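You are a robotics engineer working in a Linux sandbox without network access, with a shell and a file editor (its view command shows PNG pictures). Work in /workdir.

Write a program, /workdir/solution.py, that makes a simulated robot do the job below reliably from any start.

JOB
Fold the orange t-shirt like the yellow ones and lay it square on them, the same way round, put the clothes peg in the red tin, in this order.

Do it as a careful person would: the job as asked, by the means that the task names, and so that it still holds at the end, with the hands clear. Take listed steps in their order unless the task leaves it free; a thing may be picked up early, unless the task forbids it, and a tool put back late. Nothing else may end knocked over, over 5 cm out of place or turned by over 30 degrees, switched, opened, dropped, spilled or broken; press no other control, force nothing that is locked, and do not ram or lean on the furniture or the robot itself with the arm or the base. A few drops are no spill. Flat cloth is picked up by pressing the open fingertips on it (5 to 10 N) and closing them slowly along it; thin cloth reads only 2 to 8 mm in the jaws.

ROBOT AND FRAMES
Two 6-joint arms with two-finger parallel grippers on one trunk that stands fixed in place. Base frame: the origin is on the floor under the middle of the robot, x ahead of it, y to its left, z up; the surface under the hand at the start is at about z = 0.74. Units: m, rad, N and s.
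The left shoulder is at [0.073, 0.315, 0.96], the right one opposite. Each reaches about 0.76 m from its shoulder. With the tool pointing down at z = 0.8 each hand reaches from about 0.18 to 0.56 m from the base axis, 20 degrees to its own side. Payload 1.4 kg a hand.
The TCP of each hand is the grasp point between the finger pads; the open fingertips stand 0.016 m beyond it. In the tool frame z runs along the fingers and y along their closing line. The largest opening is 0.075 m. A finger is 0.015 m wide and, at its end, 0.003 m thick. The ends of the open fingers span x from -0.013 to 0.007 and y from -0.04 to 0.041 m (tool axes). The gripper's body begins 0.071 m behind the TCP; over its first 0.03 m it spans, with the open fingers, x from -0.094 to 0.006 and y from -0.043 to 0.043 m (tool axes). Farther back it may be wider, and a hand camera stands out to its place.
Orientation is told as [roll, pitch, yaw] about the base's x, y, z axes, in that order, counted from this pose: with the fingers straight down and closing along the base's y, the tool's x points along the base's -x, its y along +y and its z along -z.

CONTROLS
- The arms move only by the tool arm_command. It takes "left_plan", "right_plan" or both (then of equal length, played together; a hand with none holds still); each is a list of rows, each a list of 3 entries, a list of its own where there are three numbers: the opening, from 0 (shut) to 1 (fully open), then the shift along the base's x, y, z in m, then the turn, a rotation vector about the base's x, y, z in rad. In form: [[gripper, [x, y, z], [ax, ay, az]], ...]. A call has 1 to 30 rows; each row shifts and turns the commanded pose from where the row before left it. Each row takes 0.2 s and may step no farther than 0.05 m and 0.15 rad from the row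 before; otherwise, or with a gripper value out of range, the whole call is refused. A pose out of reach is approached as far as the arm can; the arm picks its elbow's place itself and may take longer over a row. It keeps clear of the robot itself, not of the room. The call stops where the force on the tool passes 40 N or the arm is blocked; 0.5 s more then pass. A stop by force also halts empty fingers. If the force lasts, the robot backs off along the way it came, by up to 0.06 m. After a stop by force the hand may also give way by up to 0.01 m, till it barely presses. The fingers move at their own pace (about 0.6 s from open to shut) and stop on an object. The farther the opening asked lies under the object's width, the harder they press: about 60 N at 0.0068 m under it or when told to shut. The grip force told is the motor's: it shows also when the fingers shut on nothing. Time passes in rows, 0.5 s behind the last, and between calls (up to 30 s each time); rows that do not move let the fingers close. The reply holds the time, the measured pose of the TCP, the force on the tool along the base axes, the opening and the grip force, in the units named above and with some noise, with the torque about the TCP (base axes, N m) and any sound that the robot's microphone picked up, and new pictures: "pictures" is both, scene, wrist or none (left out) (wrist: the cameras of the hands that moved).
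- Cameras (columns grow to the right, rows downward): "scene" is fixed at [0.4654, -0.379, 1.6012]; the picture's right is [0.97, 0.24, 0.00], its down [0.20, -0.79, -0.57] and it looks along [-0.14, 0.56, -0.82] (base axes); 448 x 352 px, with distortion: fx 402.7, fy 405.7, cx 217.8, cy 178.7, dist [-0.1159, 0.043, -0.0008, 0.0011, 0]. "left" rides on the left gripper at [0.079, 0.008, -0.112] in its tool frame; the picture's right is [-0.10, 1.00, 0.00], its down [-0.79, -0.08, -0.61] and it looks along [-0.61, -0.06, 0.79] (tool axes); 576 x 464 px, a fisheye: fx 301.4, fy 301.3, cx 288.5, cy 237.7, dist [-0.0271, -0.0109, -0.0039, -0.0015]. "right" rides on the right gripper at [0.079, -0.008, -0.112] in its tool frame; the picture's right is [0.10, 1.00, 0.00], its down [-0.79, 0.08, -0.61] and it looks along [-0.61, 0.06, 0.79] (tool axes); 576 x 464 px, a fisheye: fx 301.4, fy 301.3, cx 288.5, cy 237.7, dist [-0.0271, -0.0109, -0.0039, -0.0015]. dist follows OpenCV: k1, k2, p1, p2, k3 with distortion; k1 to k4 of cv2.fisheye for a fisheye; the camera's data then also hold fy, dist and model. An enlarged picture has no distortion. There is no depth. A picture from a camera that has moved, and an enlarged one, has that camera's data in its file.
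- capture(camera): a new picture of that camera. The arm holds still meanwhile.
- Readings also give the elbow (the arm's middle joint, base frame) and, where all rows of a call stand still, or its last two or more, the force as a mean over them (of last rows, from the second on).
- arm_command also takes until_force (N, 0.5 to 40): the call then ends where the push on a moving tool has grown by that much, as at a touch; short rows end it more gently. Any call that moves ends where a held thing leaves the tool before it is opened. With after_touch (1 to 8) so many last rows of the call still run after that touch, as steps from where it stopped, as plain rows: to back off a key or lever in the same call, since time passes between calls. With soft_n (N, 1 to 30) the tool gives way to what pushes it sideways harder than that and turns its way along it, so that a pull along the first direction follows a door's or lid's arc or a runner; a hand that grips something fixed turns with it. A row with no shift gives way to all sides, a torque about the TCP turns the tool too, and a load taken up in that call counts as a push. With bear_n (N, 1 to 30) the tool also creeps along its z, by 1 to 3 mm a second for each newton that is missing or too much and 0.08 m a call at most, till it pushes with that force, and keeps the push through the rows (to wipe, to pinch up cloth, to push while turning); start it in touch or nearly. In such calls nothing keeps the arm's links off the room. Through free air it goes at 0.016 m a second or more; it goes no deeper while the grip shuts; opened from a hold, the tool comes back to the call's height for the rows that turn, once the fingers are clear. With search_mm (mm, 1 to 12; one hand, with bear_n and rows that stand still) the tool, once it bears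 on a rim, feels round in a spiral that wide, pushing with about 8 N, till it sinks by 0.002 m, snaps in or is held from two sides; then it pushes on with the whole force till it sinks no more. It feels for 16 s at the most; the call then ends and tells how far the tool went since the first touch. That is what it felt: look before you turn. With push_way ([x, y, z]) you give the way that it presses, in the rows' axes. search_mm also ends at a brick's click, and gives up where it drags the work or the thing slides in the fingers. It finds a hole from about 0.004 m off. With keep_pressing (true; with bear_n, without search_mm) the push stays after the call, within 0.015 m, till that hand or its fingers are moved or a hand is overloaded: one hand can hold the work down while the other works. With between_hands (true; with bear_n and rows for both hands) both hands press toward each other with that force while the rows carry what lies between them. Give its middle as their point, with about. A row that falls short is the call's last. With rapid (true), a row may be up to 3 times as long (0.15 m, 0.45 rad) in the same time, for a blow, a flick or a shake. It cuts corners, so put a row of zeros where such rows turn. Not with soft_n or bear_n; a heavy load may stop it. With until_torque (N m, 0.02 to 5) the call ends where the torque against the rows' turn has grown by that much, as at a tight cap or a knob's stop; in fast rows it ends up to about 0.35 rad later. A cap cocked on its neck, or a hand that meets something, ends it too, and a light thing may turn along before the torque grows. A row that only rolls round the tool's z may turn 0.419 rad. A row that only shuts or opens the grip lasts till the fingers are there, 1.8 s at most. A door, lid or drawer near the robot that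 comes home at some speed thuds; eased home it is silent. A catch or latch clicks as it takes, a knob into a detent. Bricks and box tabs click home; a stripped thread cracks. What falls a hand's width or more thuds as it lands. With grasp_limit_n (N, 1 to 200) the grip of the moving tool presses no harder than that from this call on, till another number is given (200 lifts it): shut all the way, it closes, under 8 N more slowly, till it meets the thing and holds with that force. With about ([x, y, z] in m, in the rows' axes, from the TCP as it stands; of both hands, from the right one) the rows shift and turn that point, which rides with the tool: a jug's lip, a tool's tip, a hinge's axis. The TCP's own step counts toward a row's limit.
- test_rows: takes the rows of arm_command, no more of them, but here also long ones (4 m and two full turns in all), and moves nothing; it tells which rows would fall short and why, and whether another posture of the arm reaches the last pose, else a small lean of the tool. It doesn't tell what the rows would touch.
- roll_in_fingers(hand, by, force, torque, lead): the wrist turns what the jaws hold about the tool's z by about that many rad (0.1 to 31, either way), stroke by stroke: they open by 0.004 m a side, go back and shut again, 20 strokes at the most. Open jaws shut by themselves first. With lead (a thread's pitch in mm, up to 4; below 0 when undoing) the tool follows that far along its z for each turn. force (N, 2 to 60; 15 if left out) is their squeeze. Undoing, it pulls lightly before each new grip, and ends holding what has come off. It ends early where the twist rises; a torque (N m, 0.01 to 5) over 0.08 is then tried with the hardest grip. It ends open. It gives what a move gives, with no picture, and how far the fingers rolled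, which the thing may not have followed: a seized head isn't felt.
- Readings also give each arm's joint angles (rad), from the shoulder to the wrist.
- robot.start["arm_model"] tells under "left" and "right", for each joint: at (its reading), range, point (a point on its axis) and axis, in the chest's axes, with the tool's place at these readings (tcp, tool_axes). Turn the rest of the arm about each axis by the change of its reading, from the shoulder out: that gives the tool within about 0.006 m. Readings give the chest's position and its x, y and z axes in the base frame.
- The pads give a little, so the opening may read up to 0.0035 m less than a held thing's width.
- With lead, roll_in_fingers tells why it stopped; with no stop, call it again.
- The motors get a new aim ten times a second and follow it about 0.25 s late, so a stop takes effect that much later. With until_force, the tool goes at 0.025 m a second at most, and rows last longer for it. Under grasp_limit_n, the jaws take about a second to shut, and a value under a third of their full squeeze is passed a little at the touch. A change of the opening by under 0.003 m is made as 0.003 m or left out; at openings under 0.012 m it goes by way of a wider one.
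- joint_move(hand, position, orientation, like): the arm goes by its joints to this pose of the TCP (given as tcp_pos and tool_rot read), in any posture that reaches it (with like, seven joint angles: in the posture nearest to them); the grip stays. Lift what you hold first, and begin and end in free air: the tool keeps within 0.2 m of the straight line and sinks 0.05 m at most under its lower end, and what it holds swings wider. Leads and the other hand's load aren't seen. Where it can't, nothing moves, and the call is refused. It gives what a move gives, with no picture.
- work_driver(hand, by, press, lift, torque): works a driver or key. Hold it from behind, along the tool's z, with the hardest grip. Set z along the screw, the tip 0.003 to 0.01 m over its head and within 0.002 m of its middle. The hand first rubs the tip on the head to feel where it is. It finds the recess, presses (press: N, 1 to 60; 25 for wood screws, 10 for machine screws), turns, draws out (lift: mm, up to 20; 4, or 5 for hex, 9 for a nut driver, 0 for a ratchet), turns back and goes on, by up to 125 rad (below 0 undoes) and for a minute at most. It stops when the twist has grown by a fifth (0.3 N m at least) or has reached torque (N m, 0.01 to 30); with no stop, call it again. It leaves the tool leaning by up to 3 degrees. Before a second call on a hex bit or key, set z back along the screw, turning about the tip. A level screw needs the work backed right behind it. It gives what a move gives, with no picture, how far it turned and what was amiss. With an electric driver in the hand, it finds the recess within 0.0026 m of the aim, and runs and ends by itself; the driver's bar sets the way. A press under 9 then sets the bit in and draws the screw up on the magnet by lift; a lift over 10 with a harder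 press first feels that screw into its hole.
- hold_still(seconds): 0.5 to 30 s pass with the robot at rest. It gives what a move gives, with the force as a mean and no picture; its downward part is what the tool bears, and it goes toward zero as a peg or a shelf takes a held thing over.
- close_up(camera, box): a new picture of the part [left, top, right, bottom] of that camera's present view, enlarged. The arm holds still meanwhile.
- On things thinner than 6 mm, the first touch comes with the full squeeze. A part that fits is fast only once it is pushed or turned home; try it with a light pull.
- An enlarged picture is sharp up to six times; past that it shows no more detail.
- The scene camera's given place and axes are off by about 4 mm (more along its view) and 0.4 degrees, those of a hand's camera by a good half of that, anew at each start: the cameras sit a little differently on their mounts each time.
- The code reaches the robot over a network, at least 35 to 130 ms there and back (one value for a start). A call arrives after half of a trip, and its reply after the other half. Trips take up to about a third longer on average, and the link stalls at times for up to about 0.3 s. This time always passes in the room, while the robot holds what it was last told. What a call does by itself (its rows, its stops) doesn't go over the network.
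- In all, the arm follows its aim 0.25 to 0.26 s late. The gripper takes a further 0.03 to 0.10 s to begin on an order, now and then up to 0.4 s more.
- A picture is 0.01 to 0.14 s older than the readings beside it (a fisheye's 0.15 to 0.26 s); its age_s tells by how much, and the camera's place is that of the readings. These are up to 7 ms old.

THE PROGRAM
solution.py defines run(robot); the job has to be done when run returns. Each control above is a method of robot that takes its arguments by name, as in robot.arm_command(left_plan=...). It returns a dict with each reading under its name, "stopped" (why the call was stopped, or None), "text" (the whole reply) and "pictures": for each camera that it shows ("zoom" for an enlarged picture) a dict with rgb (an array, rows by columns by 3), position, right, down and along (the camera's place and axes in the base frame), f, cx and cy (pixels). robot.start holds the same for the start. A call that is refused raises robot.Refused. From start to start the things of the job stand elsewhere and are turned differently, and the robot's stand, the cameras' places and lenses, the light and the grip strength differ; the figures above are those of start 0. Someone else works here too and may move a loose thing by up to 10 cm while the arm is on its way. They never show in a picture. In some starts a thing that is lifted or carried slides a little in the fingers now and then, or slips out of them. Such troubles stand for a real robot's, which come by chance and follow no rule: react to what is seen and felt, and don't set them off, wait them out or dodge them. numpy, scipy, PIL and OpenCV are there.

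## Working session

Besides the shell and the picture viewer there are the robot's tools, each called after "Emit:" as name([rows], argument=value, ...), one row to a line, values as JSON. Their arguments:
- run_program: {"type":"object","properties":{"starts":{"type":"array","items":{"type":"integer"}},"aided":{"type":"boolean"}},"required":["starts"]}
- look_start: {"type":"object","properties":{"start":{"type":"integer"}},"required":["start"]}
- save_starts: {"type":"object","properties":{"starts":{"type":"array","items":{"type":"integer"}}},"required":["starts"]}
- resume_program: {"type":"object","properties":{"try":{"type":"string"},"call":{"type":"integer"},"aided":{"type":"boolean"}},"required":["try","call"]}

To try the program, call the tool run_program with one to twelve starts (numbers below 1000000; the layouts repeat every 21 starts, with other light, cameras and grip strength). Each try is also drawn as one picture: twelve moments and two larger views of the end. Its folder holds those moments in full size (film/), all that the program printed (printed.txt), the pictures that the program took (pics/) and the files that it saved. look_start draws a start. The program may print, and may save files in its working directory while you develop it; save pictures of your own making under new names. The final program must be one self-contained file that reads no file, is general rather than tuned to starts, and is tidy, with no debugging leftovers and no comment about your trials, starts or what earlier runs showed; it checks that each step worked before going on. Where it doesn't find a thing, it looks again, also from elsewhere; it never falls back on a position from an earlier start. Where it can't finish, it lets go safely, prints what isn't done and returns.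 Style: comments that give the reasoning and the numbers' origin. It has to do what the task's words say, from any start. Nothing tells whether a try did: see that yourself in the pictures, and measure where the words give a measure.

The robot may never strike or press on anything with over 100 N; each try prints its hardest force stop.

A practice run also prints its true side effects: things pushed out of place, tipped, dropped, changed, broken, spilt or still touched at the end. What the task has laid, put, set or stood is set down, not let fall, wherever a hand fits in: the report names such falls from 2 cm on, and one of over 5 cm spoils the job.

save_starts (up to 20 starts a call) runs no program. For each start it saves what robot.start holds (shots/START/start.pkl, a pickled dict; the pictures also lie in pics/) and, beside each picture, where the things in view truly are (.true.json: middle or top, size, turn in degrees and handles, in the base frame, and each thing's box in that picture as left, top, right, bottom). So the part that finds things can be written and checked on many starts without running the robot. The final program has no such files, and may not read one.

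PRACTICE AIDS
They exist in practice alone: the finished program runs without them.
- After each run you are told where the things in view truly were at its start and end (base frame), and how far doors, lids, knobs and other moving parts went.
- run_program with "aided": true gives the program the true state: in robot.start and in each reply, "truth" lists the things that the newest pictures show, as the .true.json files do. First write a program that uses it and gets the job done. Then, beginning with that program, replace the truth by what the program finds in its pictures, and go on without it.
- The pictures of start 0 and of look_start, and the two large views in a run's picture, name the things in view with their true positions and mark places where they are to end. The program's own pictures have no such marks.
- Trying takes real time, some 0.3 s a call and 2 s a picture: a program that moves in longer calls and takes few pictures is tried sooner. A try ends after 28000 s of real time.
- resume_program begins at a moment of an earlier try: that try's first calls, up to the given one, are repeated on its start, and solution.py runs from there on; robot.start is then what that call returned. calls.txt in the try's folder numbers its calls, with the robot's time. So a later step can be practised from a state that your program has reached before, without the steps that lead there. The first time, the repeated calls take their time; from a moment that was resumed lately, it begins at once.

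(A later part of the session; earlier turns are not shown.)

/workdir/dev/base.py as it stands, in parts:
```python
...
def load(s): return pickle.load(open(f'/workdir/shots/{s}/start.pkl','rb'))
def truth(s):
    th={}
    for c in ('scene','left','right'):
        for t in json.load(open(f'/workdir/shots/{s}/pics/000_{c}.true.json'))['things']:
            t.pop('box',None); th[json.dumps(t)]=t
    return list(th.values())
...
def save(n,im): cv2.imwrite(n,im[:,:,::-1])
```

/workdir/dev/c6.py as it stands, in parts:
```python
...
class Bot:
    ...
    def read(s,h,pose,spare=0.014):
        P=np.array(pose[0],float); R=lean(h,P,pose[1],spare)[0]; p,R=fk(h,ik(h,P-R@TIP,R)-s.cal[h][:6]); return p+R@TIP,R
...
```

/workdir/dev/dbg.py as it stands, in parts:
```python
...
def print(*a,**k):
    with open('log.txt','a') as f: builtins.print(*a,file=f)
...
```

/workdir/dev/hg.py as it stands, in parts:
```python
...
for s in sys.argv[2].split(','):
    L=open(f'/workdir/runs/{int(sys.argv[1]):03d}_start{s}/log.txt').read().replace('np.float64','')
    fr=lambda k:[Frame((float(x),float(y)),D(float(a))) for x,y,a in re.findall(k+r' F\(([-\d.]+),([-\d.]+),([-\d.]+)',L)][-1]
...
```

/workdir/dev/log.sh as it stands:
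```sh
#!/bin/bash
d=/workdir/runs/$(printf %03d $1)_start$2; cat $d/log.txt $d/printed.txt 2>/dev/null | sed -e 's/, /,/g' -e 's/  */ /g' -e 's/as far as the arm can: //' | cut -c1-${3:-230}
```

```bash
cd /workdir/dev; ./log.sh 26 212 150; python3 -c "
import pickle
K=pickle.load(open('/workdir/runs/026_start212/kept.pkl','rb'))
print(K['final'])
for t in K['truth']: print(t)
" | cut -c1-900
```

```text
{'v0': 0.087,'out': -0.25,'opa': 0.55,'taut': 0.008,'hr': 0.155,'op': 0.9,'uf': 0.219,'end': -0.076,'zr': (0.04,15)}
true pile F(0.284,0.352,1.0) shirt F(0.218,-0.158,16.3)
 3.0 park l [202,548,1000] r=[-1,-4,57] Fz=-1.1 w=15.4 e=[2,-2,0] [-1,-1,0] 
 3.0 park r [221,-523,927] r=[0,-1,-52] Fz=-0.4 w=15.4 e=[1,-3,-3] [-1,0,0] 
scene pile F(0.282,0.352,2.9) 0.0358 0.0023
 7.9 view r [373,-47,940] r=[1,-14,-58] Fz=-1.1 w=15.4 e=[-2,5,0] [1,1,2] 
 11.9 view r [405,-97,941] r=[0,-1,-1] Fz=-2.3 w=15.4 e=[0,0,1] [0,0,-1] 
 15.3 view r [511,14,900] r=[0,-34,20] Fz=0.8 w=15.4 e=[-4,-4,0] [0,1,0] 
 18.9 view r [392,-173,889] r=[0,-40,69] Fz=-0.8 w=15.4 e=[6,-1,-1] [0,0,-2] 
 22.3 view r [307,113,943] r=[0,-19,72] Fz=-1.8 w=15.4 e=[2,16,3] [4,-1,2] 
 28.1 park r [216,-529,929] r=[0,1,-51] Fz=-1.1 w=15.4 e=[-4,-9,-1] [1,1,1] 
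 32.6 view l [374,-101,936] r=[-11,-8,46] Fz=-2.7 w=15.4 e=[-2,-3,-4] [0,0,-1] 
 36.4 view l [253,2,890] r=[1,6,1] Fz=0.5 w=15.4 e=[-2,4,0] [1,0,1] 
 41.1 view l [426,27,943] r=[4,-8,-89] Fz=-0.9 w=15.4 e=[1,-1,3] [-1,0,1] 
 44.5 view l [427,99,891] r=[1,-37,-109] Fz=0.9 w=15.4 e=[1,1,1] [0,-1,0] 
 48.0 view l [236,192,943] r=[1,-26,-86] Fz=2.6 w=15.4 e=[1,-1,3] [-1,-1,-1] 
CAL F(0.205,-0.163,16.6) F(0.205,-0.158,16.7) [1.1,0.4,1.1,0.3,0.6,0.4,0.4,0.6,0.7,0.3] [[0.9,-0.5,0.3,-3.8,0.9,-1.5],[0.7,-0.4,-0.3,-0.7,-1.5,-1.7]]
 53.5 see l [297,345,992] r=[10,-2,-89] Fz=-2.5 w=15.4 e=[-2,-1,-2] [0,0,1] 
PILE F(0.271,0.357,4.6) 0.0345 0.0022
 58.9 clear l [233,-67,860] r=[-5,11,12] Fz=-0.9 w=41.3 e=[-4,3,-1] [-1,0,-2] 
 58.9 clear r [502,-321,905] r=[3,-29,-3] Fz=0.1 w=41.3 e=[-3,-1,-1] [1,1,0] 
hem look [-0. -0.004] 0.0 0.0653 0.0061
 62.2 above l [209,-84,760] r=[-5,22,13] Fz=1.0 w=41.3 e=[-1,1,-1] [0,0,0] 
 64.0 press l [210,-83,747] r=[-5,22,12] Fz=8.8 w=41.3 e=[0,1,2] [0,0,0] 
 71.6 jaws l [210,-84,747] r=[-5,22,12] Fz=10.2 w=5.0 
 73.3 up l [210,-81,759] r=[-4,21,13] Fz=-1.8 w=3.0 e=[0,3,-2] [1,0,0] 
 75.1 pull l [216,-74,778] r=[-36,17,9] Fz=-2.1 w=3.0 e=[-4,4,-6] [2,2,1] 
 77.5 hover r [579,17,889] r=[4,-35,22] Fz=-1.6 w=41.3 e=[3,4,2] [1,-1,0] 
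pulled 0 F(0.205,-0.158,16.7) F(0.188,-0.148,15.6) [-0.011 0.006] 0.0315 0.0005
 81.0 above r [556,42,768] r=[3,-30,23] Fz=1.3 w=41.3 e=[0,-3,2] [0,1,0] 
 82.8 press r [554,42,750] r=[3,-30,23] Fz=6.9 w=41.3 e=[-2,-4,-1] [0,1,0] 
 85.8 jaws r [555,42,750] r=[3,-30,23] Fz=9.5 w=2.9 
 87.0 up r [555,42,761] r=[2,-29,23] Fz=-1.5 w=2.9 e=[-1,-4,-6] [-1,1,0] 
L0 0.346
 91.5 lift l [305,90,1075] r=[-14,-20,-21] Fz=-2.7 w=3.0 e=[9,-7,6] [-1,0,-2] 
 91.5 lift r [640,0,1116] r=[45,-59,-37] Fz=-3.0 w=2.9 e=[-3,6,-9] [-1,1,1] 
 95.8 lay1 l [239,-123,904] r=[-30,10,-21] Fz=0.8 w=3.0 e=[1,-4,2] [-1,0,0] 
 95.8 lay1 r [593,-222,902] r=[3,-31,-6] Fz=1.0 w=2.7 e=[-5,-1,-4] [0,1,0] 
 99.6 lay2 l [312,68,756] r=[-3,10,-21] Fz=1.8 w=2.9 e=[5,-3,1] [-1,-1,-1] 
 99.6 lay2 r [662,-28,774] r=[12,-42,-12] Fz=1.2 w=2.9 e=[0,2,8] [0,-1,0] 
100.6 jaws l [311,69,755] r=[-3,10,-21] Fz=2.6 w=25.9 
100.6 jaws r [666,-28,777] r=[12,-43,-13] Fz=1.2 w=26.7 
106.5 park l [209,562,1002] r=[0,-8,55] Fz=-2.5 w=25.9 e=[-4,2,1] [0,0,0] 
106.5 park r [228,-528,937] r=[1,-3,-54] Fz=-1.4 w=26.7 e=[3,-5,4] [-2,-1,0] 
SCENE right [-0.092 -0.085] left [0.093 0.096] width [0.184 0.181] hem [0.008 0.005] end 0.462
110.8 see r [414,-66,1006] r=[-12,-10,69] Fz=-2.7 w=26.7 e=[1,1,3] [1,0,-1] 
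STRIP right [-0.089 -0.078] left [0.101 0.109] width [0.19 0.187] hem [0.01 0.011] end 0.454
corners [[0.018,0.031],[0.014,-0.029],[0.346,0.009],[0.357,-0.05],[0.437,-0.011]]
need 0.02
118.4 go l [515,36,872] r=[7,-38,-112] Fz=-1.4 w=22.9 e=[1,-1,-4] [1,-1,1] 
118.4 go r [454,-141,878] r=[0,-42,72] Fz=1.0 w=22.7 e=[3,-2,0] [0,0,0] 
120.3 above l [496,-5,774] r=[4,-39,-111] Fz=1.4 w=67.2 e=[-5,0,3] [0,1,0] 
120.3 above r [462,-100,771] r=[2,-41,70] Fz=1.6 w=67.2 e=[-2,-1,-1] [0,1,0] 
122.1 press l [498,-5,755] r=[6,-39,-112] Fz=8.0 w=67.2 e=[-2,0,3] [0,0,0] 
122.1 press r [465,-100,755] r=[1,-42,71] Fz=5.9 w=67.2 e=[1,-1,1] [0,0,0] 
133.7 jaws l [498,-5,755] r=[6,-39,-113] Fz=8.9 w=8.0 
133.7 jaws r [464,-99,754] r=[1,-42,71] Fz=9.7 w=7.0 
134.7 up l [499,-5,765] r=[6,-39,-112] Fz=-1.5 w=7.7 e=[-1,-1,-1] [0,0,0] 
134.7 up r [463,-98,765] r=[1,-42,71] Fz=-1.9 w=6.9 e=[0,0,-2] [0,0,0] 
138.5 lift l [480,4,1044] r=[21,-50,-122] Fz=-0.6 w=7.7 e=[0,-3,5] [-1,-1,-1] 
138.5 lift r [442,-95,1039] r=[1,-52,72] Fz=-2.3 w=6.7 e=[3,3,0] [0,-1,0] 
142.2 carry l [434,413,1007] r=[27,-53,-85] Fz=-2.5 w=7.4 e=[2,-2,-4] [0,0,0] 
142.2 carry r [424,292,1018] r=[-26,-69,111] Fz=0.7 w=6.7 e=[-4,3,1] [0,-1,0] 
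hang [([0.149,0.007],0.063),([0.125,-0.03],0.064),([0.139,-0.002],0.141),([0.178,-0.046],0.135),([0.184,-0.03],0.088)]
147.5 lay l [224,416,819] r=[-17,-12,-78] Fz=-0.5 w=7.4 e=[-6,-5,2] [-2,1,0] 
147.5 lay r [219,295,831] r=[29,-49,67] Fz=0.3 w=6.7 e=[2,-2,-1] [0,-1,0] 
158.2 jaws l [228,426,817] r=[-15,-10,-79] Fz=-0.9 w=30.2 
158.2 jaws r [218,297,835] r=[32,-50,65] Fz=1.0 w=29.8 
160.7 off l [244,461,942] r=[3,-12,-68] Fz=-2.1 w=30.2 e=[5,7,0] [2,-1,0] 
160.7 off r [224,266,951] r=[12,-53,81] Fz=-1.6 w=29.8 e=[-2,0,-1] [0,0,0] 
166.5 away r [225,-526,933] r=[1,-2,-55] Fz=-1.4 w=29.8 e=[0,-4,1] [-1,0,-1] 
166.5 away l [287,356,1009] r=[15,-1,-87] Fz=-1.1 w=30.2 e=[-1,4,-1] [1,0,1] 
outline F(0.276,0.360,3.4) [0.213,0.201] fill 0.964
FINAL [0.005 0.002] -1 [0.213 0.201]
TRUE box [[97,98],[-90,93],[-89,-85],[95,-86]] own [[105,36],[103,-52],[36,9],[62,-18],[106,-1]]
 spot 0.14 (F(0.668,0.199,91.2),np.float64(0.028))
171.2 see l [497,273,932] r=[-1,-12,-6] Fz=-1.4 w=45.3 e=[2,1,0] [0,0,-1] 
 spot 0.14 (F(0.660,0.238,90.0),np.float64(0.064))
174.5 see l [482,275,932] r=[-1,-44,-4] Fz=0.6 w=45.3 e=[-10,-2,-9] [-1,3,0] 
 spot 0.14 (F(0.692,0.213,97.5),np.float64(0.003))
 spot 0.084 (F(0.517,0.398,90.0),np.float64(0.006))
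177.8 see l [496,388,941] r=[1,-22,9] Fz=-1.7 w=45.3 e=[9,5,7] [1,-2,0] 
 spot 0.084 (F(0.515,0.406,87.9),np.float64(0.011))
grasp [ 0. 0. 30.] 0.03
182.7 topeg l [523,396,802] r=[-2,-30,87] Fz=1.3 w=45.3 e=[-9,-2,-4] [0,2,1] 
 spot 0.084 (F(0.513,0.409,88.7),np.float64(0.007))
185.1 over l [531,400,769] r=[-4,-30,87] Fz=0.7 w=45.3 e=[1,-1,3] [0,0,-1] 
186.9 press l [533,400,749] r=[-5,-30,88] Fz=5.9 w=45.3 e=[3,-1,3] [0,-1,0] 
187.8 ease l [533,400,751] r=[-5,-30,88] Fz=1.9 w=45.3 e=[4,-1,0] [0,-1,0] 
190.5 jaws l [529,401,751] r=[-3,-30,87] Fz=0.3 w=16.3 
192.1 up l [535,402,847] r=[-5,-30,88] Fz=-1.5 w=16.3 e=[6,1,1] [0,-1,0] 
 spot 0.14 (F(0.668,0.199,91.3),np.float64(0.028))
195.7 see l [494,272,934] r=[-1,-24,-4] Fz=-2.1 w=16.3 e=[0,0,-1] [0,0,1] 
 spot 0.14 (F(0.669,0.183,97.5),np.float64(0.06))
198.8 see l [479,277,932] r=[2,-55,-6] Fz=0.2 w=16.3 e=[-10,-1,-12] [0,4,0] 
 spot 0.14 (F(0.696,0.213,97.8),np.float64(0.005))
place [-12. -56.] -0.012 0.0 0.0 gap 0.002 0.99
204.1 totin l [704,188,829] r=[-61,-16,112] Fz=0.9 w=16.3 e=[0,2,3] [1,1,2] 
204.9 totin+ l [706,186,827] r=[-62,-16,110] Fz=-0.4 w=16.3 e=[1,0,1] [1,0,0] 
206.8 in l [709,183,794] r=[-64,-14,110] Fz=4.2 w=16.3 e=[4,-3,18] [0,-2,0] 
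207.6 ease l [708,184,797] r=[-64,-13,110] Fz=-1.6 w=16.3 e=[4,-2,1] [-1,-2,0] 
209.1 jaws l [711,183,803] r=[-65,-12,111] Fz=0.2 w=31.4 
211.7 out l [681,177,925] r=[-62,-15,110] Fz=-1.6 w=31.4 e=[0,4,-5] [0,1,1] 
214.1 check l [618,219,929] r=[-23,2,74] Fz=-1.7 w=31.4 e=[8,4,1] [1,-2,0] 
 spot 0.14 (F(0.678,0.209,96.2),np.float64(0.001))
done F(0.678,0.209,96.2)
218.7 park l [339,292,999] r=[1,-7,-2] Fz=0.9 w=31.4 e=[-6,-1,-1] [2,1,1] 
{'name': 'orange t-shirt', 'centre': [0.284, 0.356, 0.796], 'corners': [[0.379, 0.452, 0.785], [0.192, 0.443, 0.81], [0.197, 0.265, 0.807], [0.38, 0.268, 0.792]], 'top_z': 0.82, 'own_corners': [[0.388, 0.39, 0.789], [0.388, 0.302, 0.789], [0.32, 0.362, 0.786], [0.346, 0.335, 0.802]], 'lies_open': 0.27, 'neck': [0.39, 0.353, 0.789]}
{'name': 'orange t-shirt', 'centre': [0.44, -0.093, 0.742], 'corners': [[0.479, 0.181, 0.743], [0.171, 0.002, 0.742], [0.264, -0.318, 0.742], [0.621, -0.303, 0.743]], 'top_z': 0.748, 'own_corners': [[0.171, 0.002, 0.742], [0.264, -0.318, 0.742], [0.621, -0.303, 0.743], [0.479, 0.181, 0.743]], 'lies_open': 1.0, 'neck': [0.635, -0.036, 0.742]}
{'name': 'clothes peg', 'centre': [0.53, 0.397, 0.747], 'size': [0.084, 0.017, 0.015], 'yaw': 87.0, 'tilt': 0, 'foot_top_z': [0.74, 0.755]}
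{'name': 'peg tin', 'top': [0.693, 0.199, 0.744], 'size': [0.134, 0.094], 'yaw': -83.0}
{'name': 'folded yellow t-shirt', 'centre': [0.284, 0.352, 0.771], 'size': [0.189, 0.229, 0.021], 'yaw': -89.0, 'tilt': 0, 'foot_top_z': [0.761, 0.782]}
{'name': 'folded yellow t-shirt', 'centre': [0.295, 0.344, 0.75], 'size': [0.189, 0.229, 0.021], 'yaw': -92.0, 'tilt': 0, 'foot_top_z': [0.738, 0.762]}
```

```bash
cd /workdir/dev; cat base.py; cat > dn.py <<'E'
import sys,pickle,re
from base import save
from c6 import *
for f in ('v1','v3','v7','v5'): exec(open(f+'.py').read())
ims=[]
for s in sys.argv[2].split(','):
    d=f'/workdir/runs/{int(sys.argv[1]):03d}_start{s}'; K=pickle.load(open(d+'/kept.pkl','rb'))
    im=cv2.resize(K[sys.argv[3]]['rgb'],(336,270),interpolation=cv2.INTER_AREA); cv2.putText(im,s,(4,16),0,0.6,(255,0,0),2); ims.append(im)
while len(ims)%5: ims.append(0*ims[0])
save('o.png',np.vstack([np.hstack(ims[i:i+5]) for i in range(0,len(ims),5)]))
E
python3 dn.py 26 212,226,230,224,210,214,218,219,221,228 done
for r in 24 25 26; do for d in ../runs/0${r}_start*; do [ -d $d ] || continue; python3 - $d <<'E'
import sys,pickle,re,numpy as np
d=sys.argv[1]
try: K=pickle.load(open(d+'/kept.pkl','rb')); L=open(d+'/log.txt').read()
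except Exception: sys.exit()
T={t['name']:t for t in K.get('truth',[])}
if not T: sys.exit()
o=[]
for nm,key,k in (('clothes peg','0.084','centre'),('peg tin','0.14','top')):
    f=re.findall(r'spot %s \(F\(([-\d.]+),([-\d.]+),[-\d.]+\), np.float64\(([\d.]+)'%key,L)
    o.append([(int((float(x)-T[nm][k][0])*1e3),int((float(y)-T[nm][k][1])*1e3),int(float(m)*1e3)) for x,y,m in f])
print(d[-11:],str(o).replace(' ',''))
E
done; done
```

```text
import numpy as np, cv2, pickle, json
from scipy.spatial.transform import Rotation as Rot
DOWN=np.diag([-1.,1.,-1.])
def load(s): return pickle.load(open(f'/workdir/shots/{s}/start.pkl','rb'))
def truth(s):
    th={}
    for c in ('scene','left','right'):
        for t in json.load(open(f'/workdir/shots/{s}/pics/000_{c}.true.json'))['things']:
            t.pop('box',None); th[json.dumps(t)]=t
    return list(th.values())
def loadpic(path):
    p=json.load(open(path+'.json')); p={k:(np.array(v) if isinstance(v,list) else v) for k,v in p.items()}
    p['rgb']=cv2.imread(path+'.png')[:,:,::-1].copy(); return p
def project(p,X):
    d=np.asarray(X,float)-p['position']
    x,y,z=d@p['right'],d@p['down'],d@p['along']
    fy=p.get('fy',p['f'])
    if p.get('model')=='fisheye':
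        r=np.hypot(x,y); t=np.arctan2(r,z); k=p['dist']
        td=t*(1+k[0]*t**2+k[1]*t**4+k[2]*t**6+k[3]*t**8); s=td/np.maximum(r,1e-9)
        u,v=x*s,y*s; ok=t<1.15
    else:
        ok=z>0.01; z=np.where(ok,z,1); u,v=x/z,y/z
        if 'dist' in p and p.get('model')=='radial':
            k1,k2,p1,p2,k3=p['dist']; r2=u*u+v*v; ok=ok&(r2<1.2); g=1+k1*r2+k2*r2**2+k3*r2**3
            u,v=u*g+2*p1*u*v+p2*(r2+2*u*u), v*g+p1*(r2+2*v*v)+2*p2*u*v
    return np.stack([np.where(ok,p['f']*u+p['cx'],-1e4),np.where(ok,fy*v+p['cy'],-1e4)],-1)
def ortho(p,z=0.742,x0=0.0,x1=0.95,y0=-0.7,y1=0.7,res=0.002):
    xs=np.arange(x1,x0,-res); ys=np.arange(y1,y0,-res)
    X,Y=np.meshgrid(xs,ys,indexing='ij')
    uv=project(p,np.stack([X,Y,np.full_like(X,z)],-1)).astype(np.float32)
    return cv2.remap(p['rgb'],uv[...,0],uv[...,1],cv2.INTER_LINEAR)
def grid(im,x0=0.0,x1=0.95,y0=-0.7,y1=0.7,res=0.002,step=0.1):
    im=im.copy(); o=im.copy()
    for x in np.arange(np.ceil(x0/step)*step,x1,step):
        r=int(round((x1-x)/res)); cv2.line(o,(0,r),(im.shape[1],r),(0,255,255),1); cv2.putText(im,f'{x:.2f}',(2,r-2),0,0.35,(255,255,0),1)
    for y in np.arange(np.ceil(y0/step)*step,y1,step):
        c=int(round((y1-y)/res)); cv2.line(o,(c,0),(c,im.shape[0]),(0,255,255),1); cv2.putText(im,f'{y:.2f}',(c+2,10),0,0.35,(255,255,0),1)
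    return cv2.addWeighted(im,0.75,o,0.25,0)
def save(n,im): cv2.imwrite(n,im[:,:,::-1])
/024_start1 [[],[]]
024_start11 [[],[]]
024_start12 [[],[]]
024_start13 [[],[]]
024_start14 [[],[]]
024_start16 [[],[]]
024_start19 [[],[]]
/024_start2 [[],[]]
024_start20 [[],[]]
/024_start3 [[],[]]
/024_start5 [[],[]]
/024_start7 [[],[]]
25_start106 [[(152,134,11),(16,-3,16),(6,0,13),(152,133,9),(332,83,53),(129,-66,57),(320,-53,29),(324,-453,52)],[(-2,0,4),(6,-5,4),(-2,0,4),(8,-4,3),(9,-2,3)]]
25_start107 [[(-6,9,16),(-14,6,12),(-17,9,11),(187,-205,29),(336,-281,74)],[(-3,4,1),(-5,7,3),(-3,4,1),(1,4,1),(-6,9,2)]]
25_start108 [[(-7,8,3),(0,-5,1),(2,-11,1),(154,-27,15)],[(-7,8,2),(-1,-6,3),(-6,8,2),(1,-8,3),(1,-8,3)]]
25_start110 [[(1,-6,3),(-8,-1,10),(-8,-6,2),(166,51,4),(306,112,36),(-13,299,12),(-37,307,33),(166,51,5),(311,-119,22),(-13,299,13),(-21,311,14)],[(2,-4,4),(-12,-4,8),(2,-4,4),(-10,-3,8),(-11,-3,6)]]
25_start112 [[(-2,-4,8),(-5,9,14),(-8,6,5),(315,-150,73),(-74,163,13),(-103,205,29),(-157,-63,43),(328,-229,52),(335,-463,47)],[(-1,-5,1),(-7,1,5),(-1,-5,1),(0,2,3),(-15,-2,4)]]
25_start118 [[(-6,-5,6),(14,-9,8),(9,-8,1),(151,80,31),(-165,-16,42),(-31,-18,86)],[(-3,-2,2),(10,-4,8),(-3,-2,2),(22,-11,15),(9,-8,7)]]
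25_start119 [[(-6,-9,3),(6,-14,8),(7,-14,3),(346,8,72),(212,97,12),(325,-95,55),(-93,142,82),(374,46,74),(352,-353,18),(212,97,11),(318,-98,70),(-67,1,83),(340,223,64),(355,-229,7),(450,-267,77)],[(-6,-12,3),(2,-18,8),(-6,-12,2),(3,-16,11),(1,-19,10)]]
25_start121 [[(0,0,11),(8,7,10),(3,3,7),(169,-77,72),(140,-57,12),(173,-84,78),(156,-45,11),(145,-45,4),(170,-84,72),(137,-59,10),(171,-83,72),(153,-47,10),(142,-47,6),(168,-64,74)],[(0,1,2),(9,3,1),(0,1,2),(11,3,1),(8,4,2),(8,3,2),(19,2,1),(18,2,1),(9,3,2),(20,5,0),(19,2,1)]]
25_start122 [[(-12,0,13),(5,5,10),(1,1,8),(-217,73,52),(302,-445,83)],[(-30,-3,35),(0,2,4),(-30,-3,34),(-56,38,166),(0,5,4),(-4,2,6)]]
25_start125 [[(8,2,10),(1,-6,2),(0,-6,12),(126,5,58),(127,36,17),(134,225,34),(133,27,22),(340,-28,4),(425,59,15),(-162,30,51),(133,27,15),(126,32,11),(124,-8,66)],[(9,-2,2),(-3,-6,7),(9,-2,2),(-1,-4,7),(-1,-5,6),(9,-2,2),(0,-4,6),(0,-5,6)]]
26_start210 [[(-17,11,1),(-2,3,1),(-59,71,44),(-77,102,12),(-56,88,8),(-59,85,8)],[(-15,10,4),(-1,-1,3),(-13,10,1),(0,-4,3),(-5,-3,1)]]
26_start212 [[(-13,1,6),(-15,9,11),(-17,11,7)],[(-24,0,28),(-32,38,64),(-1,13,3),(-24,0,28),(-23,-16,60),(3,13,5),(-14,9,1)]]
26_start214 [[(-24,12,20),(-2,11,0),(-7,13,8)],[(-13,6,4),(4,13,3),(-13,6,4),(9,12,4),(2,10,2)]]
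26_start218 [[(-5,2,9),(3,-4,8),(0,-8,5)],[(-3,-4,2),(-3,-3,7),(-2,-4,2),(1,-3,5),(-4,-6,3)]]
26_start219 [[(-10,7,14),(-1,14,15),(-2,8,4)],[(-4,1,4),(-5,14,10),(-4,2,4),(-1,15,9),(-2,15,5)]]
26_start221 [[(0,2,13),(10,3,10),(5,3,8)],[(2,0,1),(5,4,5),(2,0,0),(6,5,5),(5,5,2)]]
26_start224 [[(-2,3,5),(9,-11,9),(7,-12,3)],[(2,-1,4),(-1,-15,10),(1,0,5),(0,-13,13),(5,-20,2)]]
26_start226 [[(-8,26,47),(10,8,9),(7,8,9)],[(-7,5,3),(12,4,1),(-7,5,2),(14,3,1),(5,3,2)]]
26_start228 [[(-3,-5,6),(11,-7,3),(12,-6,5)],[(-1,-7,2),(15,-7,3),(-1,-7,4),(17,-3,2),(15,-9,1)]]
26_start230 [[(-6,-2,11),(0,-6,3),(-38,-56,41),(-48,-70,5),(-45,-72,1),(-44,-71,13)],[(-8,-7,2),(-6,-9,7),(-7,-7,1),(-5,-7,8),(-2,-13,2)]]
```

View /workdir/dev/o.png

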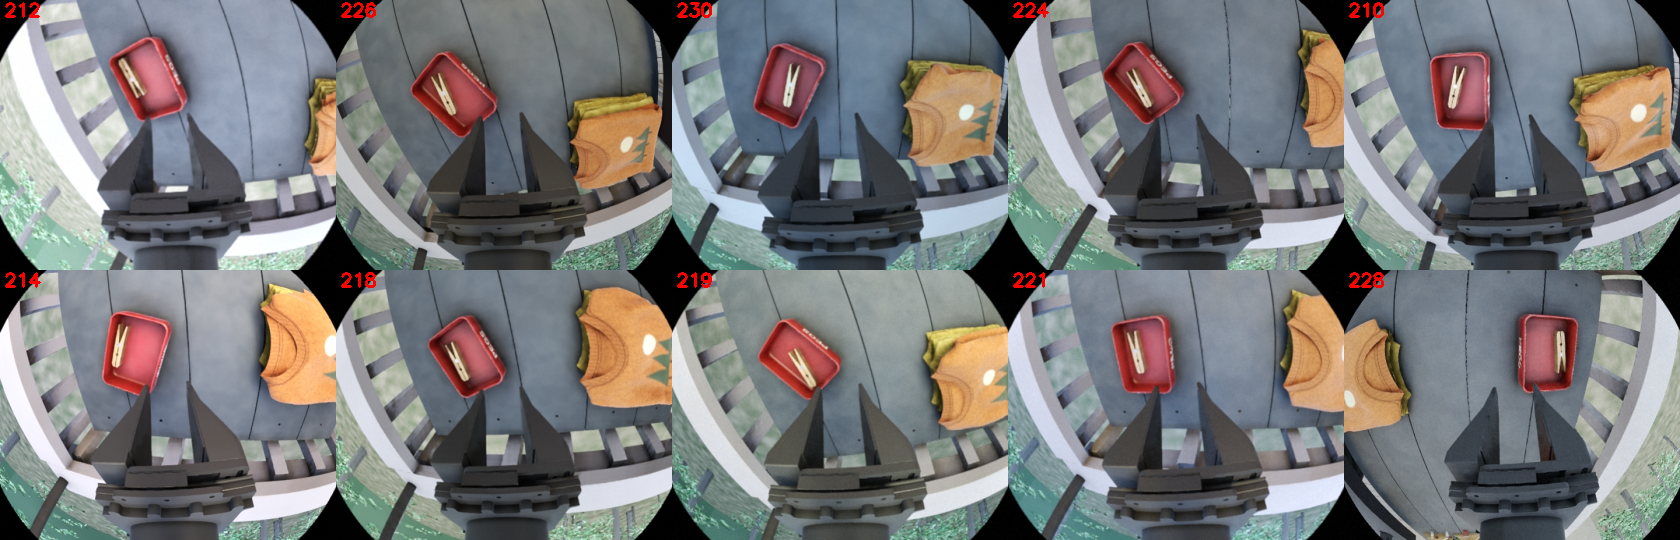

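```bash
cd /workdir/dev; grep -hE "blocked|force|stopp|left the|!!" ../runs/02[3456]_start*/log.txt | sed -e 's/, /,/g' -e 's/  */ /g' | cut -c1-260 | head -30; echo; grep -hE "^PILE|^scene pile" ../runs/02[56]_start*/log.txt | awk '{print $1, $(NF-1), $NF}' | sort | awk '{printf "%s %s %s; ", $1,$2,$3}'; echo; grep -h "^CAL" ../runs/02[56]_start*/log.txt | sed -e 's/, /,/g' | cut -c1-110; grep -hE " up [lr] " ../runs/02[56]_start*/log.txt | grep -oE "w=[0-9.]+" | sort -t= -k2 -n | uniq -c | awk '{printf "%s:%s ",$2,$1}'; ls ../runs/026_start212/pics | grep png | tr '\n' ' '
```

```text
134.0 jaws l [480,17,751] r=[-1,-38,-105] Fz=4.8 w=13.3 stopped in row 14 (right hand): the held thing left the tool; the commanded pose is now the measured one
134.0 jaws r [451,-100,749] r=[5,-40,68] Fz=4.6 w=13.6 stopped in row 14 (right hand): the held thing left the tool; the commanded pose is now the measured one
102.3 jaws r [641,-34,760] r=[6,-40,-8] Fz=-0.4 w=26.2 !! s far as the arm can: row 1 (row 1: the arm can't take that pose from this posture; short by 0.0 m and 0.052 rad)
122.8 jaws l [490,5,753] r=[2,-38,-110] Fz=5.0 w=18.2 stopped in row 13 (left hand): the held thing left the tool; the commanded pose is now the measured one
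122.8 jaws r [458,-97,758] r=[0,-43,73] Fz=4.3 w=18.2 stopped in row 13 (left hand): the held thing left the tool; the commanded pose is now the measured one
107.5 lift l [297,111,1068] r=[-7,-19,-17] Fz=-1.0 w=4.5 e=[7,-3,3] [-1,-2,0] stopped in row 16 (right hand): the arm was blocked; the commanded pose is now the measured one
107.5 lift r [625,34,1128] r=[47,-61,-34] Fz=2.2 w=3.8 e=[-6,10,-13] [-1,2,2] stopped in row 16 (right hand): the arm was blocked; the commanded pose is now the measured one
102.8 lift l [302,105,1073] r=[-9,-20,-16] Fz=0.0 w=4.6 e=[9,-5,4] [-1,-1,-1] stopped in row 19 (right hand): the arm was blocked; the commanded pose is now the measured one
102.8 lift r [639,13,1126] r=[52,-59,-45] Fz=-1.0 w=3.0 e=[-3,5,-13] [-1,2,1] stopped in row 19 (right hand): the arm was blocked; the commanded pose is now the measured one
 90.8 lift l [302,105,1071] r=[-14,-18,-17] Fz=0.2 w=2.9 e=[8,-5,5] [-1,-1,-1] stopped in row 18 (right hand): the arm was blocked; the commanded pose is now the measured one
 90.8 lift r [637,17,1124] r=[51,-59,-44] Fz=-1.6 w=2.7 e=[-2,5,-15] [-1,2,1] stopped in row 18 (right hand): the arm was blocked; the commanded pose is now the measured one
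234.8 topeg l [492,438,853] r=[9,-12,3] Fz=6.3 w=45.0 e=[1,-30,47] [-3,0,-2] stopped in row 8 (left hand): the force on the tool passed its limit at 40 N (the readings are from after the stop); the commanded pose is now the measured one
239.0 press l [492,428,821] r=[8,-13,3] Fz=0.4 w=45.2 e=[8,-54,75] [-4,-2,-3] stopped in row 3 (left hand): the force on the tool passed its limit at 40 N (the readings are from after the stop); the commanded pose is now the measured one
126.7 jaws l [475,23,751] r=[0,-39,-109] Fz=4.8 w=14.0 stopped in row 14 (left hand): the held thing left the tool; the commanded pose is now the measured one
126.7 jaws r [438,-92,755] r=[-1,-41,75] Fz=4.3 w=14.8 stopped in row 14 (left hand): the held thing left the tool; the commanded pose is now the measured one
231.4 topeg l [779,45,881] r=[-92,-52,54] Fz=1.1 w=45.4 e=[8,-5,70] [-1,-6,0] !! s far as the arm can: row 10 (row 10: the arm is stretched; short by 0.005 m and 0.017 rad)
232.7 topeg+ l [768,47,814] r=[-84,-47,46] Fz=-0.2 w=45.4 e=[-3,-3,3] [-1,1,-1] !! s far as the arm can: row 3 (row 3: the arm is stretched; short by 0.009 m and 0.017 rad)
 85.6 lift l [293,112,1068] r=[-12,-16,-18] Fz=-0.1 w=3.1 e=[4,-3,3] [-1,0,-1] stopped in row 16 (right hand): the arm was blocked; the commanded pose is now the measured one
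 85.6 lift r [631,25,1126] r=[47,-62,-35] Fz=-0.2 w=3.4 e=[-4,5,-13] [-1,2,1] stopped in row 16 (right hand): the arm was blocked; the commanded pose is now the measured one
199.7 topeg l [798,320,871] r=[89,-50,-61] Fz=-0.3 w=45.5 e=[-9,-1,63] [1,-4,5] stopped in row 12 (left hand): the force on the tool passed its limit at 47 N (the readings are from after the stop); the commanded pose is now the measured one
128.0 jaws l [483,4,756] r=[3,-41,-111] Fz=4.6 w=14.4 stopped in row 14 (left hand): the held thing left the tool; the commanded pose is now the measured one
128.0 jaws r [442,-100,749] r=[2,-39,71] Fz=3.2 w=14.4 stopped in row 14 (left hand): the held thing left the tool; the commanded pose is now the measured one
126.8 jaws l [480,9,751] r=[0,-36,-105] Fz=4.1 w=17.4 stopped in row 13 (left hand): the held thing left the tool; the commanded pose is now the measured one
126.8 jaws r [448,-93,754] r=[-2,-41,78] Fz=3.8 w=18.1 stopped in row 13 (left hand): the held thing left the tool; the commanded pose is now the measured one
 98.2 jaws r [648,-34,761] r=[5,-41,-7] Fz=0.5 w=26.6 !! s far as the arm can: row 1 (row 1: the arm can't take that pose from this posture; short by 0.0 m and 0.052 rad)
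125.6 jaws l [481,0,755] r=[2,-39,-108] Fz=3.4 w=14.4 stopped in row 14 (left hand): the held thing left the tool; the commanded pose is now the measured one
125.6 jaws r [437,-112,747] r=[1,-39,74] Fz=4.8 w=14.2 stopped in row 14 (left hand): the held thing left the tool; the commanded pose is now the measured one
123.6 jaws l [484,24,748] r=[-2,-36,-104] Fz=3.6 w=14.9 stopped in row 14 (left hand): the held thing left the tool; the commanded pose is now the measured one
123.6 jaws r [449,-88,755] r=[-1,-41,76] Fz=4.6 w=14.6 stopped in row 14 (left hand): the held thing left the tool; the commanded pose is now the measured one
 83.9 lift l [298,108,1073] r=[-13,-18,-17] Fz=-1.1 w=2.8 e=[8,-8,6] [-2,-1,0] stopped in row 16 (right hand): the arm was blocked; the commanded pose is now the measured one

PILE 0.0336 0.0024; PILE 0.0341 0.0023; PILE 0.0341 0.0023; PILE 0.0342 0.0023; PILE 0.0343 0.0021; PILE 0.0343 0.0022; PILE 0.0343 0.0023; PILE 0.0343 0.0024; PILE 0.0345 0.0022; PILE 0.0345 0.0022; PILE 0.0346 0.0018; PILE 0.0346 0.0018; PILE 0.0346 0.0019; PILE 0.0347 0.0016; PILE 0.0348 0.0019; PILE 0.0349 0.0018; PILE 0.035 0.0017; PILE 0.0351 0.0015; PILE 0.0352 0.0015; PILE 0.0352 0.0015; scene 0.0339 0.0029; scene 0.0348 0.0021; scene 0.0349 0.0021; scene 0.035 0.002; scene 0.035 0.0021; scene 0.0353 0.0021; scene 0.0354 0.0015; scene 0.0354 0.0017; scene 0.0354 0.002; scene 0.0355 0.0015; scene 0.0356 0.002; scene 0.0357 0.0026; scene 0.0357 0.0027; scene 0.0358 0.0023; scene 0.0358 0.0026; scene 0.0359 0.0039; scene 0.0361 0.0031; scene 0.0361 0.0032; scene 0.0361 0.0035; scene 0.0362 0.003; 
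CAL F(0.262,-0.083,-7.4) F(0.261,-0.086,-8.1) [0.7,0.9,0.8,0.3,0.8,0.9,0.7,0.6,0.4,0.5] [[-0.7,-0.4,0.2,1.2,0.
CAL F(0.210,-0.159,16.6) F(0.205,-0.160,16.9) [0.5,0.5,0.9,0.3,1.1,0.4,0.5,0.8,2.3,0.4] [[0.7,-0.6,-0.1,-3.4,1
CAL F(0.164,-0.188,1.1) F(0.166,-0.190,-0.8) [0.5,0.7,1.1,0.5,0.9,0.5,0.4,0.4,0.4,0.5] [[-0.9,-0.8,1.0,-0.4,-0
CAL F(0.215,-0.261,11.5) F(0.198,-0.253,10.5) [1.0,0.4,0.9,0.6,0.7,0.3,0.4,0.5,0.3,0.5] [[-0.8,-0.8,0.8,-1.7,0
CAL F(0.225,-0.158,-1.7) F(0.215,-0.148,-2.4) [0.8,0.3,1.1,0.5,0.6,0.5,0.5,0.6,0.6,0.6] [[-0.2,-0.5,0.4,-2.1,0
CAL F(0.323,-0.123,-5.7) F(0.330,-0.123,-7.0) [0.7,0.6,0.8,0.3,0.6,0.5,0.6,0.7,0.3,0.3] [[-1.2,-0.5,1.3,1.4,0.
CAL F(0.202,-0.186,10.3) F(0.203,-0.181,8.4) [0.3,0.5,1.0,0.5,1.5,0.6,0.6,0.6,0.7,0.5] [[-0.7,-0.8,1.3,1.3,-2.
CAL F(0.230,-0.137,13.2) F(0.232,-0.141,12.7) [1.0,0.4,1.0,0.4,0.6,0.5,0.5,0.5,0.3,0.4] [[0.1,-0.5,0.8,0.6,0.6
CAL F(0.256,-0.179,2.9) F(0.264,-0.173,2.6) [0.8,0.3,1.0,0.2,0.6,0.4,0.5,0.6,0.6,0.6] [[0.2,-0.7,0.6,-0.2,-0.2
CAL F(0.218,-0.114,11.5) F(0.200,-0.112,9.8) [0.5,0.6,1.1,0.4,2.0,0.6,1.2,0.5,0.4,0.8] [[-0.4,-0.1,-0.1,0.7,-0
CAL F(0.211,-0.100,5.7) F(0.219,-0.104,5.1) [0.3,0.5,1.2,0.4,1.2,0.7,0.7,0.4,0.4,0.6] [[-0.0,0.2,-0.5,0.5,-0.9
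CAL F(0.205,-0.163,16.6) F(0.205,-0.158,16.7) [1.1,0.4,1.1,0.3,0.6,0.4,0.4,0.6,0.7,0.3] [[0.9,-0.5,0.3,-3.8,0.
CAL F(0.245,-0.138,10.3) F(0.264,-0.137,10.9) [1.1,0.5,0.9,0.4,0.6,0.3,0.3,0.5,0.5,0.4] [[0.2,-0.4,0.4,-0.9,2.
CAL F(0.218,-0.153,2.9) F(0.219,-0.155,2.3) [0.4,0.5,0.8,0.2,0.7,0.6,0.4,0.4,0.5,0.4] [[0.4,-0.8,0.7,-0.4,-1.9
CAL F(0.186,-0.190,3.4) F(0.196,-0.181,3.4) [0.5,0.9,0.8,0.3,0.5,0.8,0.5,0.8,0.8,0.8] [[0.9,-0.9,0.6,-1.6,0.8,
CAL F(0.292,-0.259,24.1) F(0.292,-0.252,23.7) [0.5,0.6,1.2,0.4,0.5,0.3,0.4,0.6,0.5,0.7] [[0.3,-0.7,0.6,1.0,0.3
CAL F(0.210,-0.176,10.3) F(0.204,-0.178,8.2) [1.1,0.6,0.8,0.4,1.0,0.5,0.6,0.7,0.7,0.7] [[-0.6,-0.8,1.1,1.5,-2.
CAL F(0.217,-0.143,13.8) F(0.233,-0.140,12.9) [1.1,0.5,1.1,0.3,0.6,0.5,0.6,0.5,0.3,0.6] [[0.1,-0.5,1.0,0.4,0.6
CAL F(0.181,-0.081,-3.4) F(0.183,-0.074,-5.1) [0.8,0.9,1.1,0.5,1.4,0.9,0.7,0.6,0.3,1.0] [[-1.2,0.3,-0.1,2.4,1.
CAL F(0.204,-0.119,12.0) F(0.198,-0.110,9.6) [0.6,1.0,1.1,0.5,1.2,0.8,0.9,0.4,0.6,0.9] [[-0.6,-0.1,-0.6,0.9,-1
w=0.0:1 w=2.7:2 w=2.8:3 w=2.9:8 w=3.0:4 w=3.1:3 w=3.2:12 w=3.4:1 w=3.5:2 w=3.8:1 w=4.0:1 w=4.2:1 w=4.5:2 w=4.7:1 w=5.0:1 w=5.4:1 w=6.2:2 w=6.5:1 w=6.6:2 w=6.7:1 w=6.8:1 w=6.9:2 w=7.0:1 w=7.2:3 w=7.3:6 w=7.4:4 w=7.5:2 w=7.6:4 w=7.7:5 w=7.9:1 w=8.0:2 w=8.3:1 w=8.5:1 w=14.3:2 w=16.0:1 w=16.2:4 w=16.3:9 w=16.4:5 w=16.5:2 000_left.png 000_right.png 000_scene.png 002_zoom.png 003_zoom.png 007_right.png 011_right.png 014_right.png 018_right.png 021_right.png 027_left.png 030_left.png 034_left.png 037_left.png 041_left.png 045_left.png 049_left.png 060_right.png 074_zoom.png 078_right.png 079_scene.png 090_zoom.png 091_scene.png 093_zoom.png 100_left.png 101_scene.png 102_zoom.png 105_left.png 108_left.png 109_zoom.png 113_left.png 116_left.png 123_zoom.png 126_left.png 130_left.png 135_zoom.png 141_left.png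 142_zoom.png 
```

```bash
cd /workdir/dev; python3 - <<'E'
from base import *
for s in range(21):
    T=truth(s); p=[t for t in T if t['name']=='clothes peg']; b=[t for t in T if t['name']=='peg tin']
    print(s,p and (p[0]['centre'][:2],p[0]['yaw']),b and (b[0]['top'][:2],b[0]['yaw']),end=' | ' if s%2==0 else '\n')
E
```

```text
0 ([0.518, 0.334], -96.0) ([0.615, 0.255], -107.0) | 1 ([0.537, 0.368], -89.0) ([0.653, 0.319], -67.0)
2 ([0.53, 0.397], 87.0) ([0.693, 0.199], -83.0) | 3 ([0.474, 0.278], -90.0) ([0.592, 0.255], -65.0)
4 ([0.515, 0.396], -73.0) ([0.668, 0.339], -112.0) | 5 ([0.502, 0.163], -103.0) ([0.635, 0.218], -68.0)
6 ([0.486, 0.206], -89.0) ([0.637, 0.212], -99.0) | 7 ([0.524, 0.334], -87.0) ([0.736, 0.279], -86.0)
8 ([0.554, 0.269], -76.0) ([0.667, 0.286], -72.0) | 9 ([0.514, 0.224], -95.0) ([0.643, 0.215], -57.0)
10 ([0.485, 0.236], -95.0) ([0.586, 0.319], -68.0) | 11 ([0.539, 0.258], -83.0) ([0.679, 0.31], -94.0)
12 ([0.519, 0.378], -135.0) ([0.628, 0.169], -65.0) | 13 ([0.548, 0.263], -92.0) ([0.697, 0.346], -128.0)
14 ([0.482, 0.249], -134.0) ([0.688, 0.339], -56.0) | 15 ([0.546, 0.249], -119.0) ([0.69, 0.288], -114.0)
16 ([0.477, 0.303], -110.0) ([0.59, 0.252], -64.0) | 17 ([0.557, 0.347], -110.0) ([0.752, 0.306], -78.0)
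18 ([0.522, 0.289], -50.0) ([0.672, 0.353], -88.0) | 19 ([0.558, 0.218], 61.0) ([0.669, 0.301], -98.0)
20 ([0.495, 0.338], -110.0) ([0.62, 0.365], -119.0) | 
```

```bash
cd /workdir/dev; python3 - <<'E'
import cv2,numpy as np,glob
rows=[]
for s in (212,214,224):
    z=sorted(glob.glob(f'/workdir/runs/026_start{s}/pics/*_zoom.png')); sc=sorted(glob.glob(f'/workdir/runs/026_start{s}/pics/*_scene.png'))
    rows.append(np.hstack([cv2.resize(cv2.imread(p),(330,270),interpolation=cv2.INTER_AREA) for p in (sc[2],z[3],z[5],z[-2],z[-1])]))
cv2.imwrite('o.png',np.vstack(rows))
E
```

```text
(no output)
```

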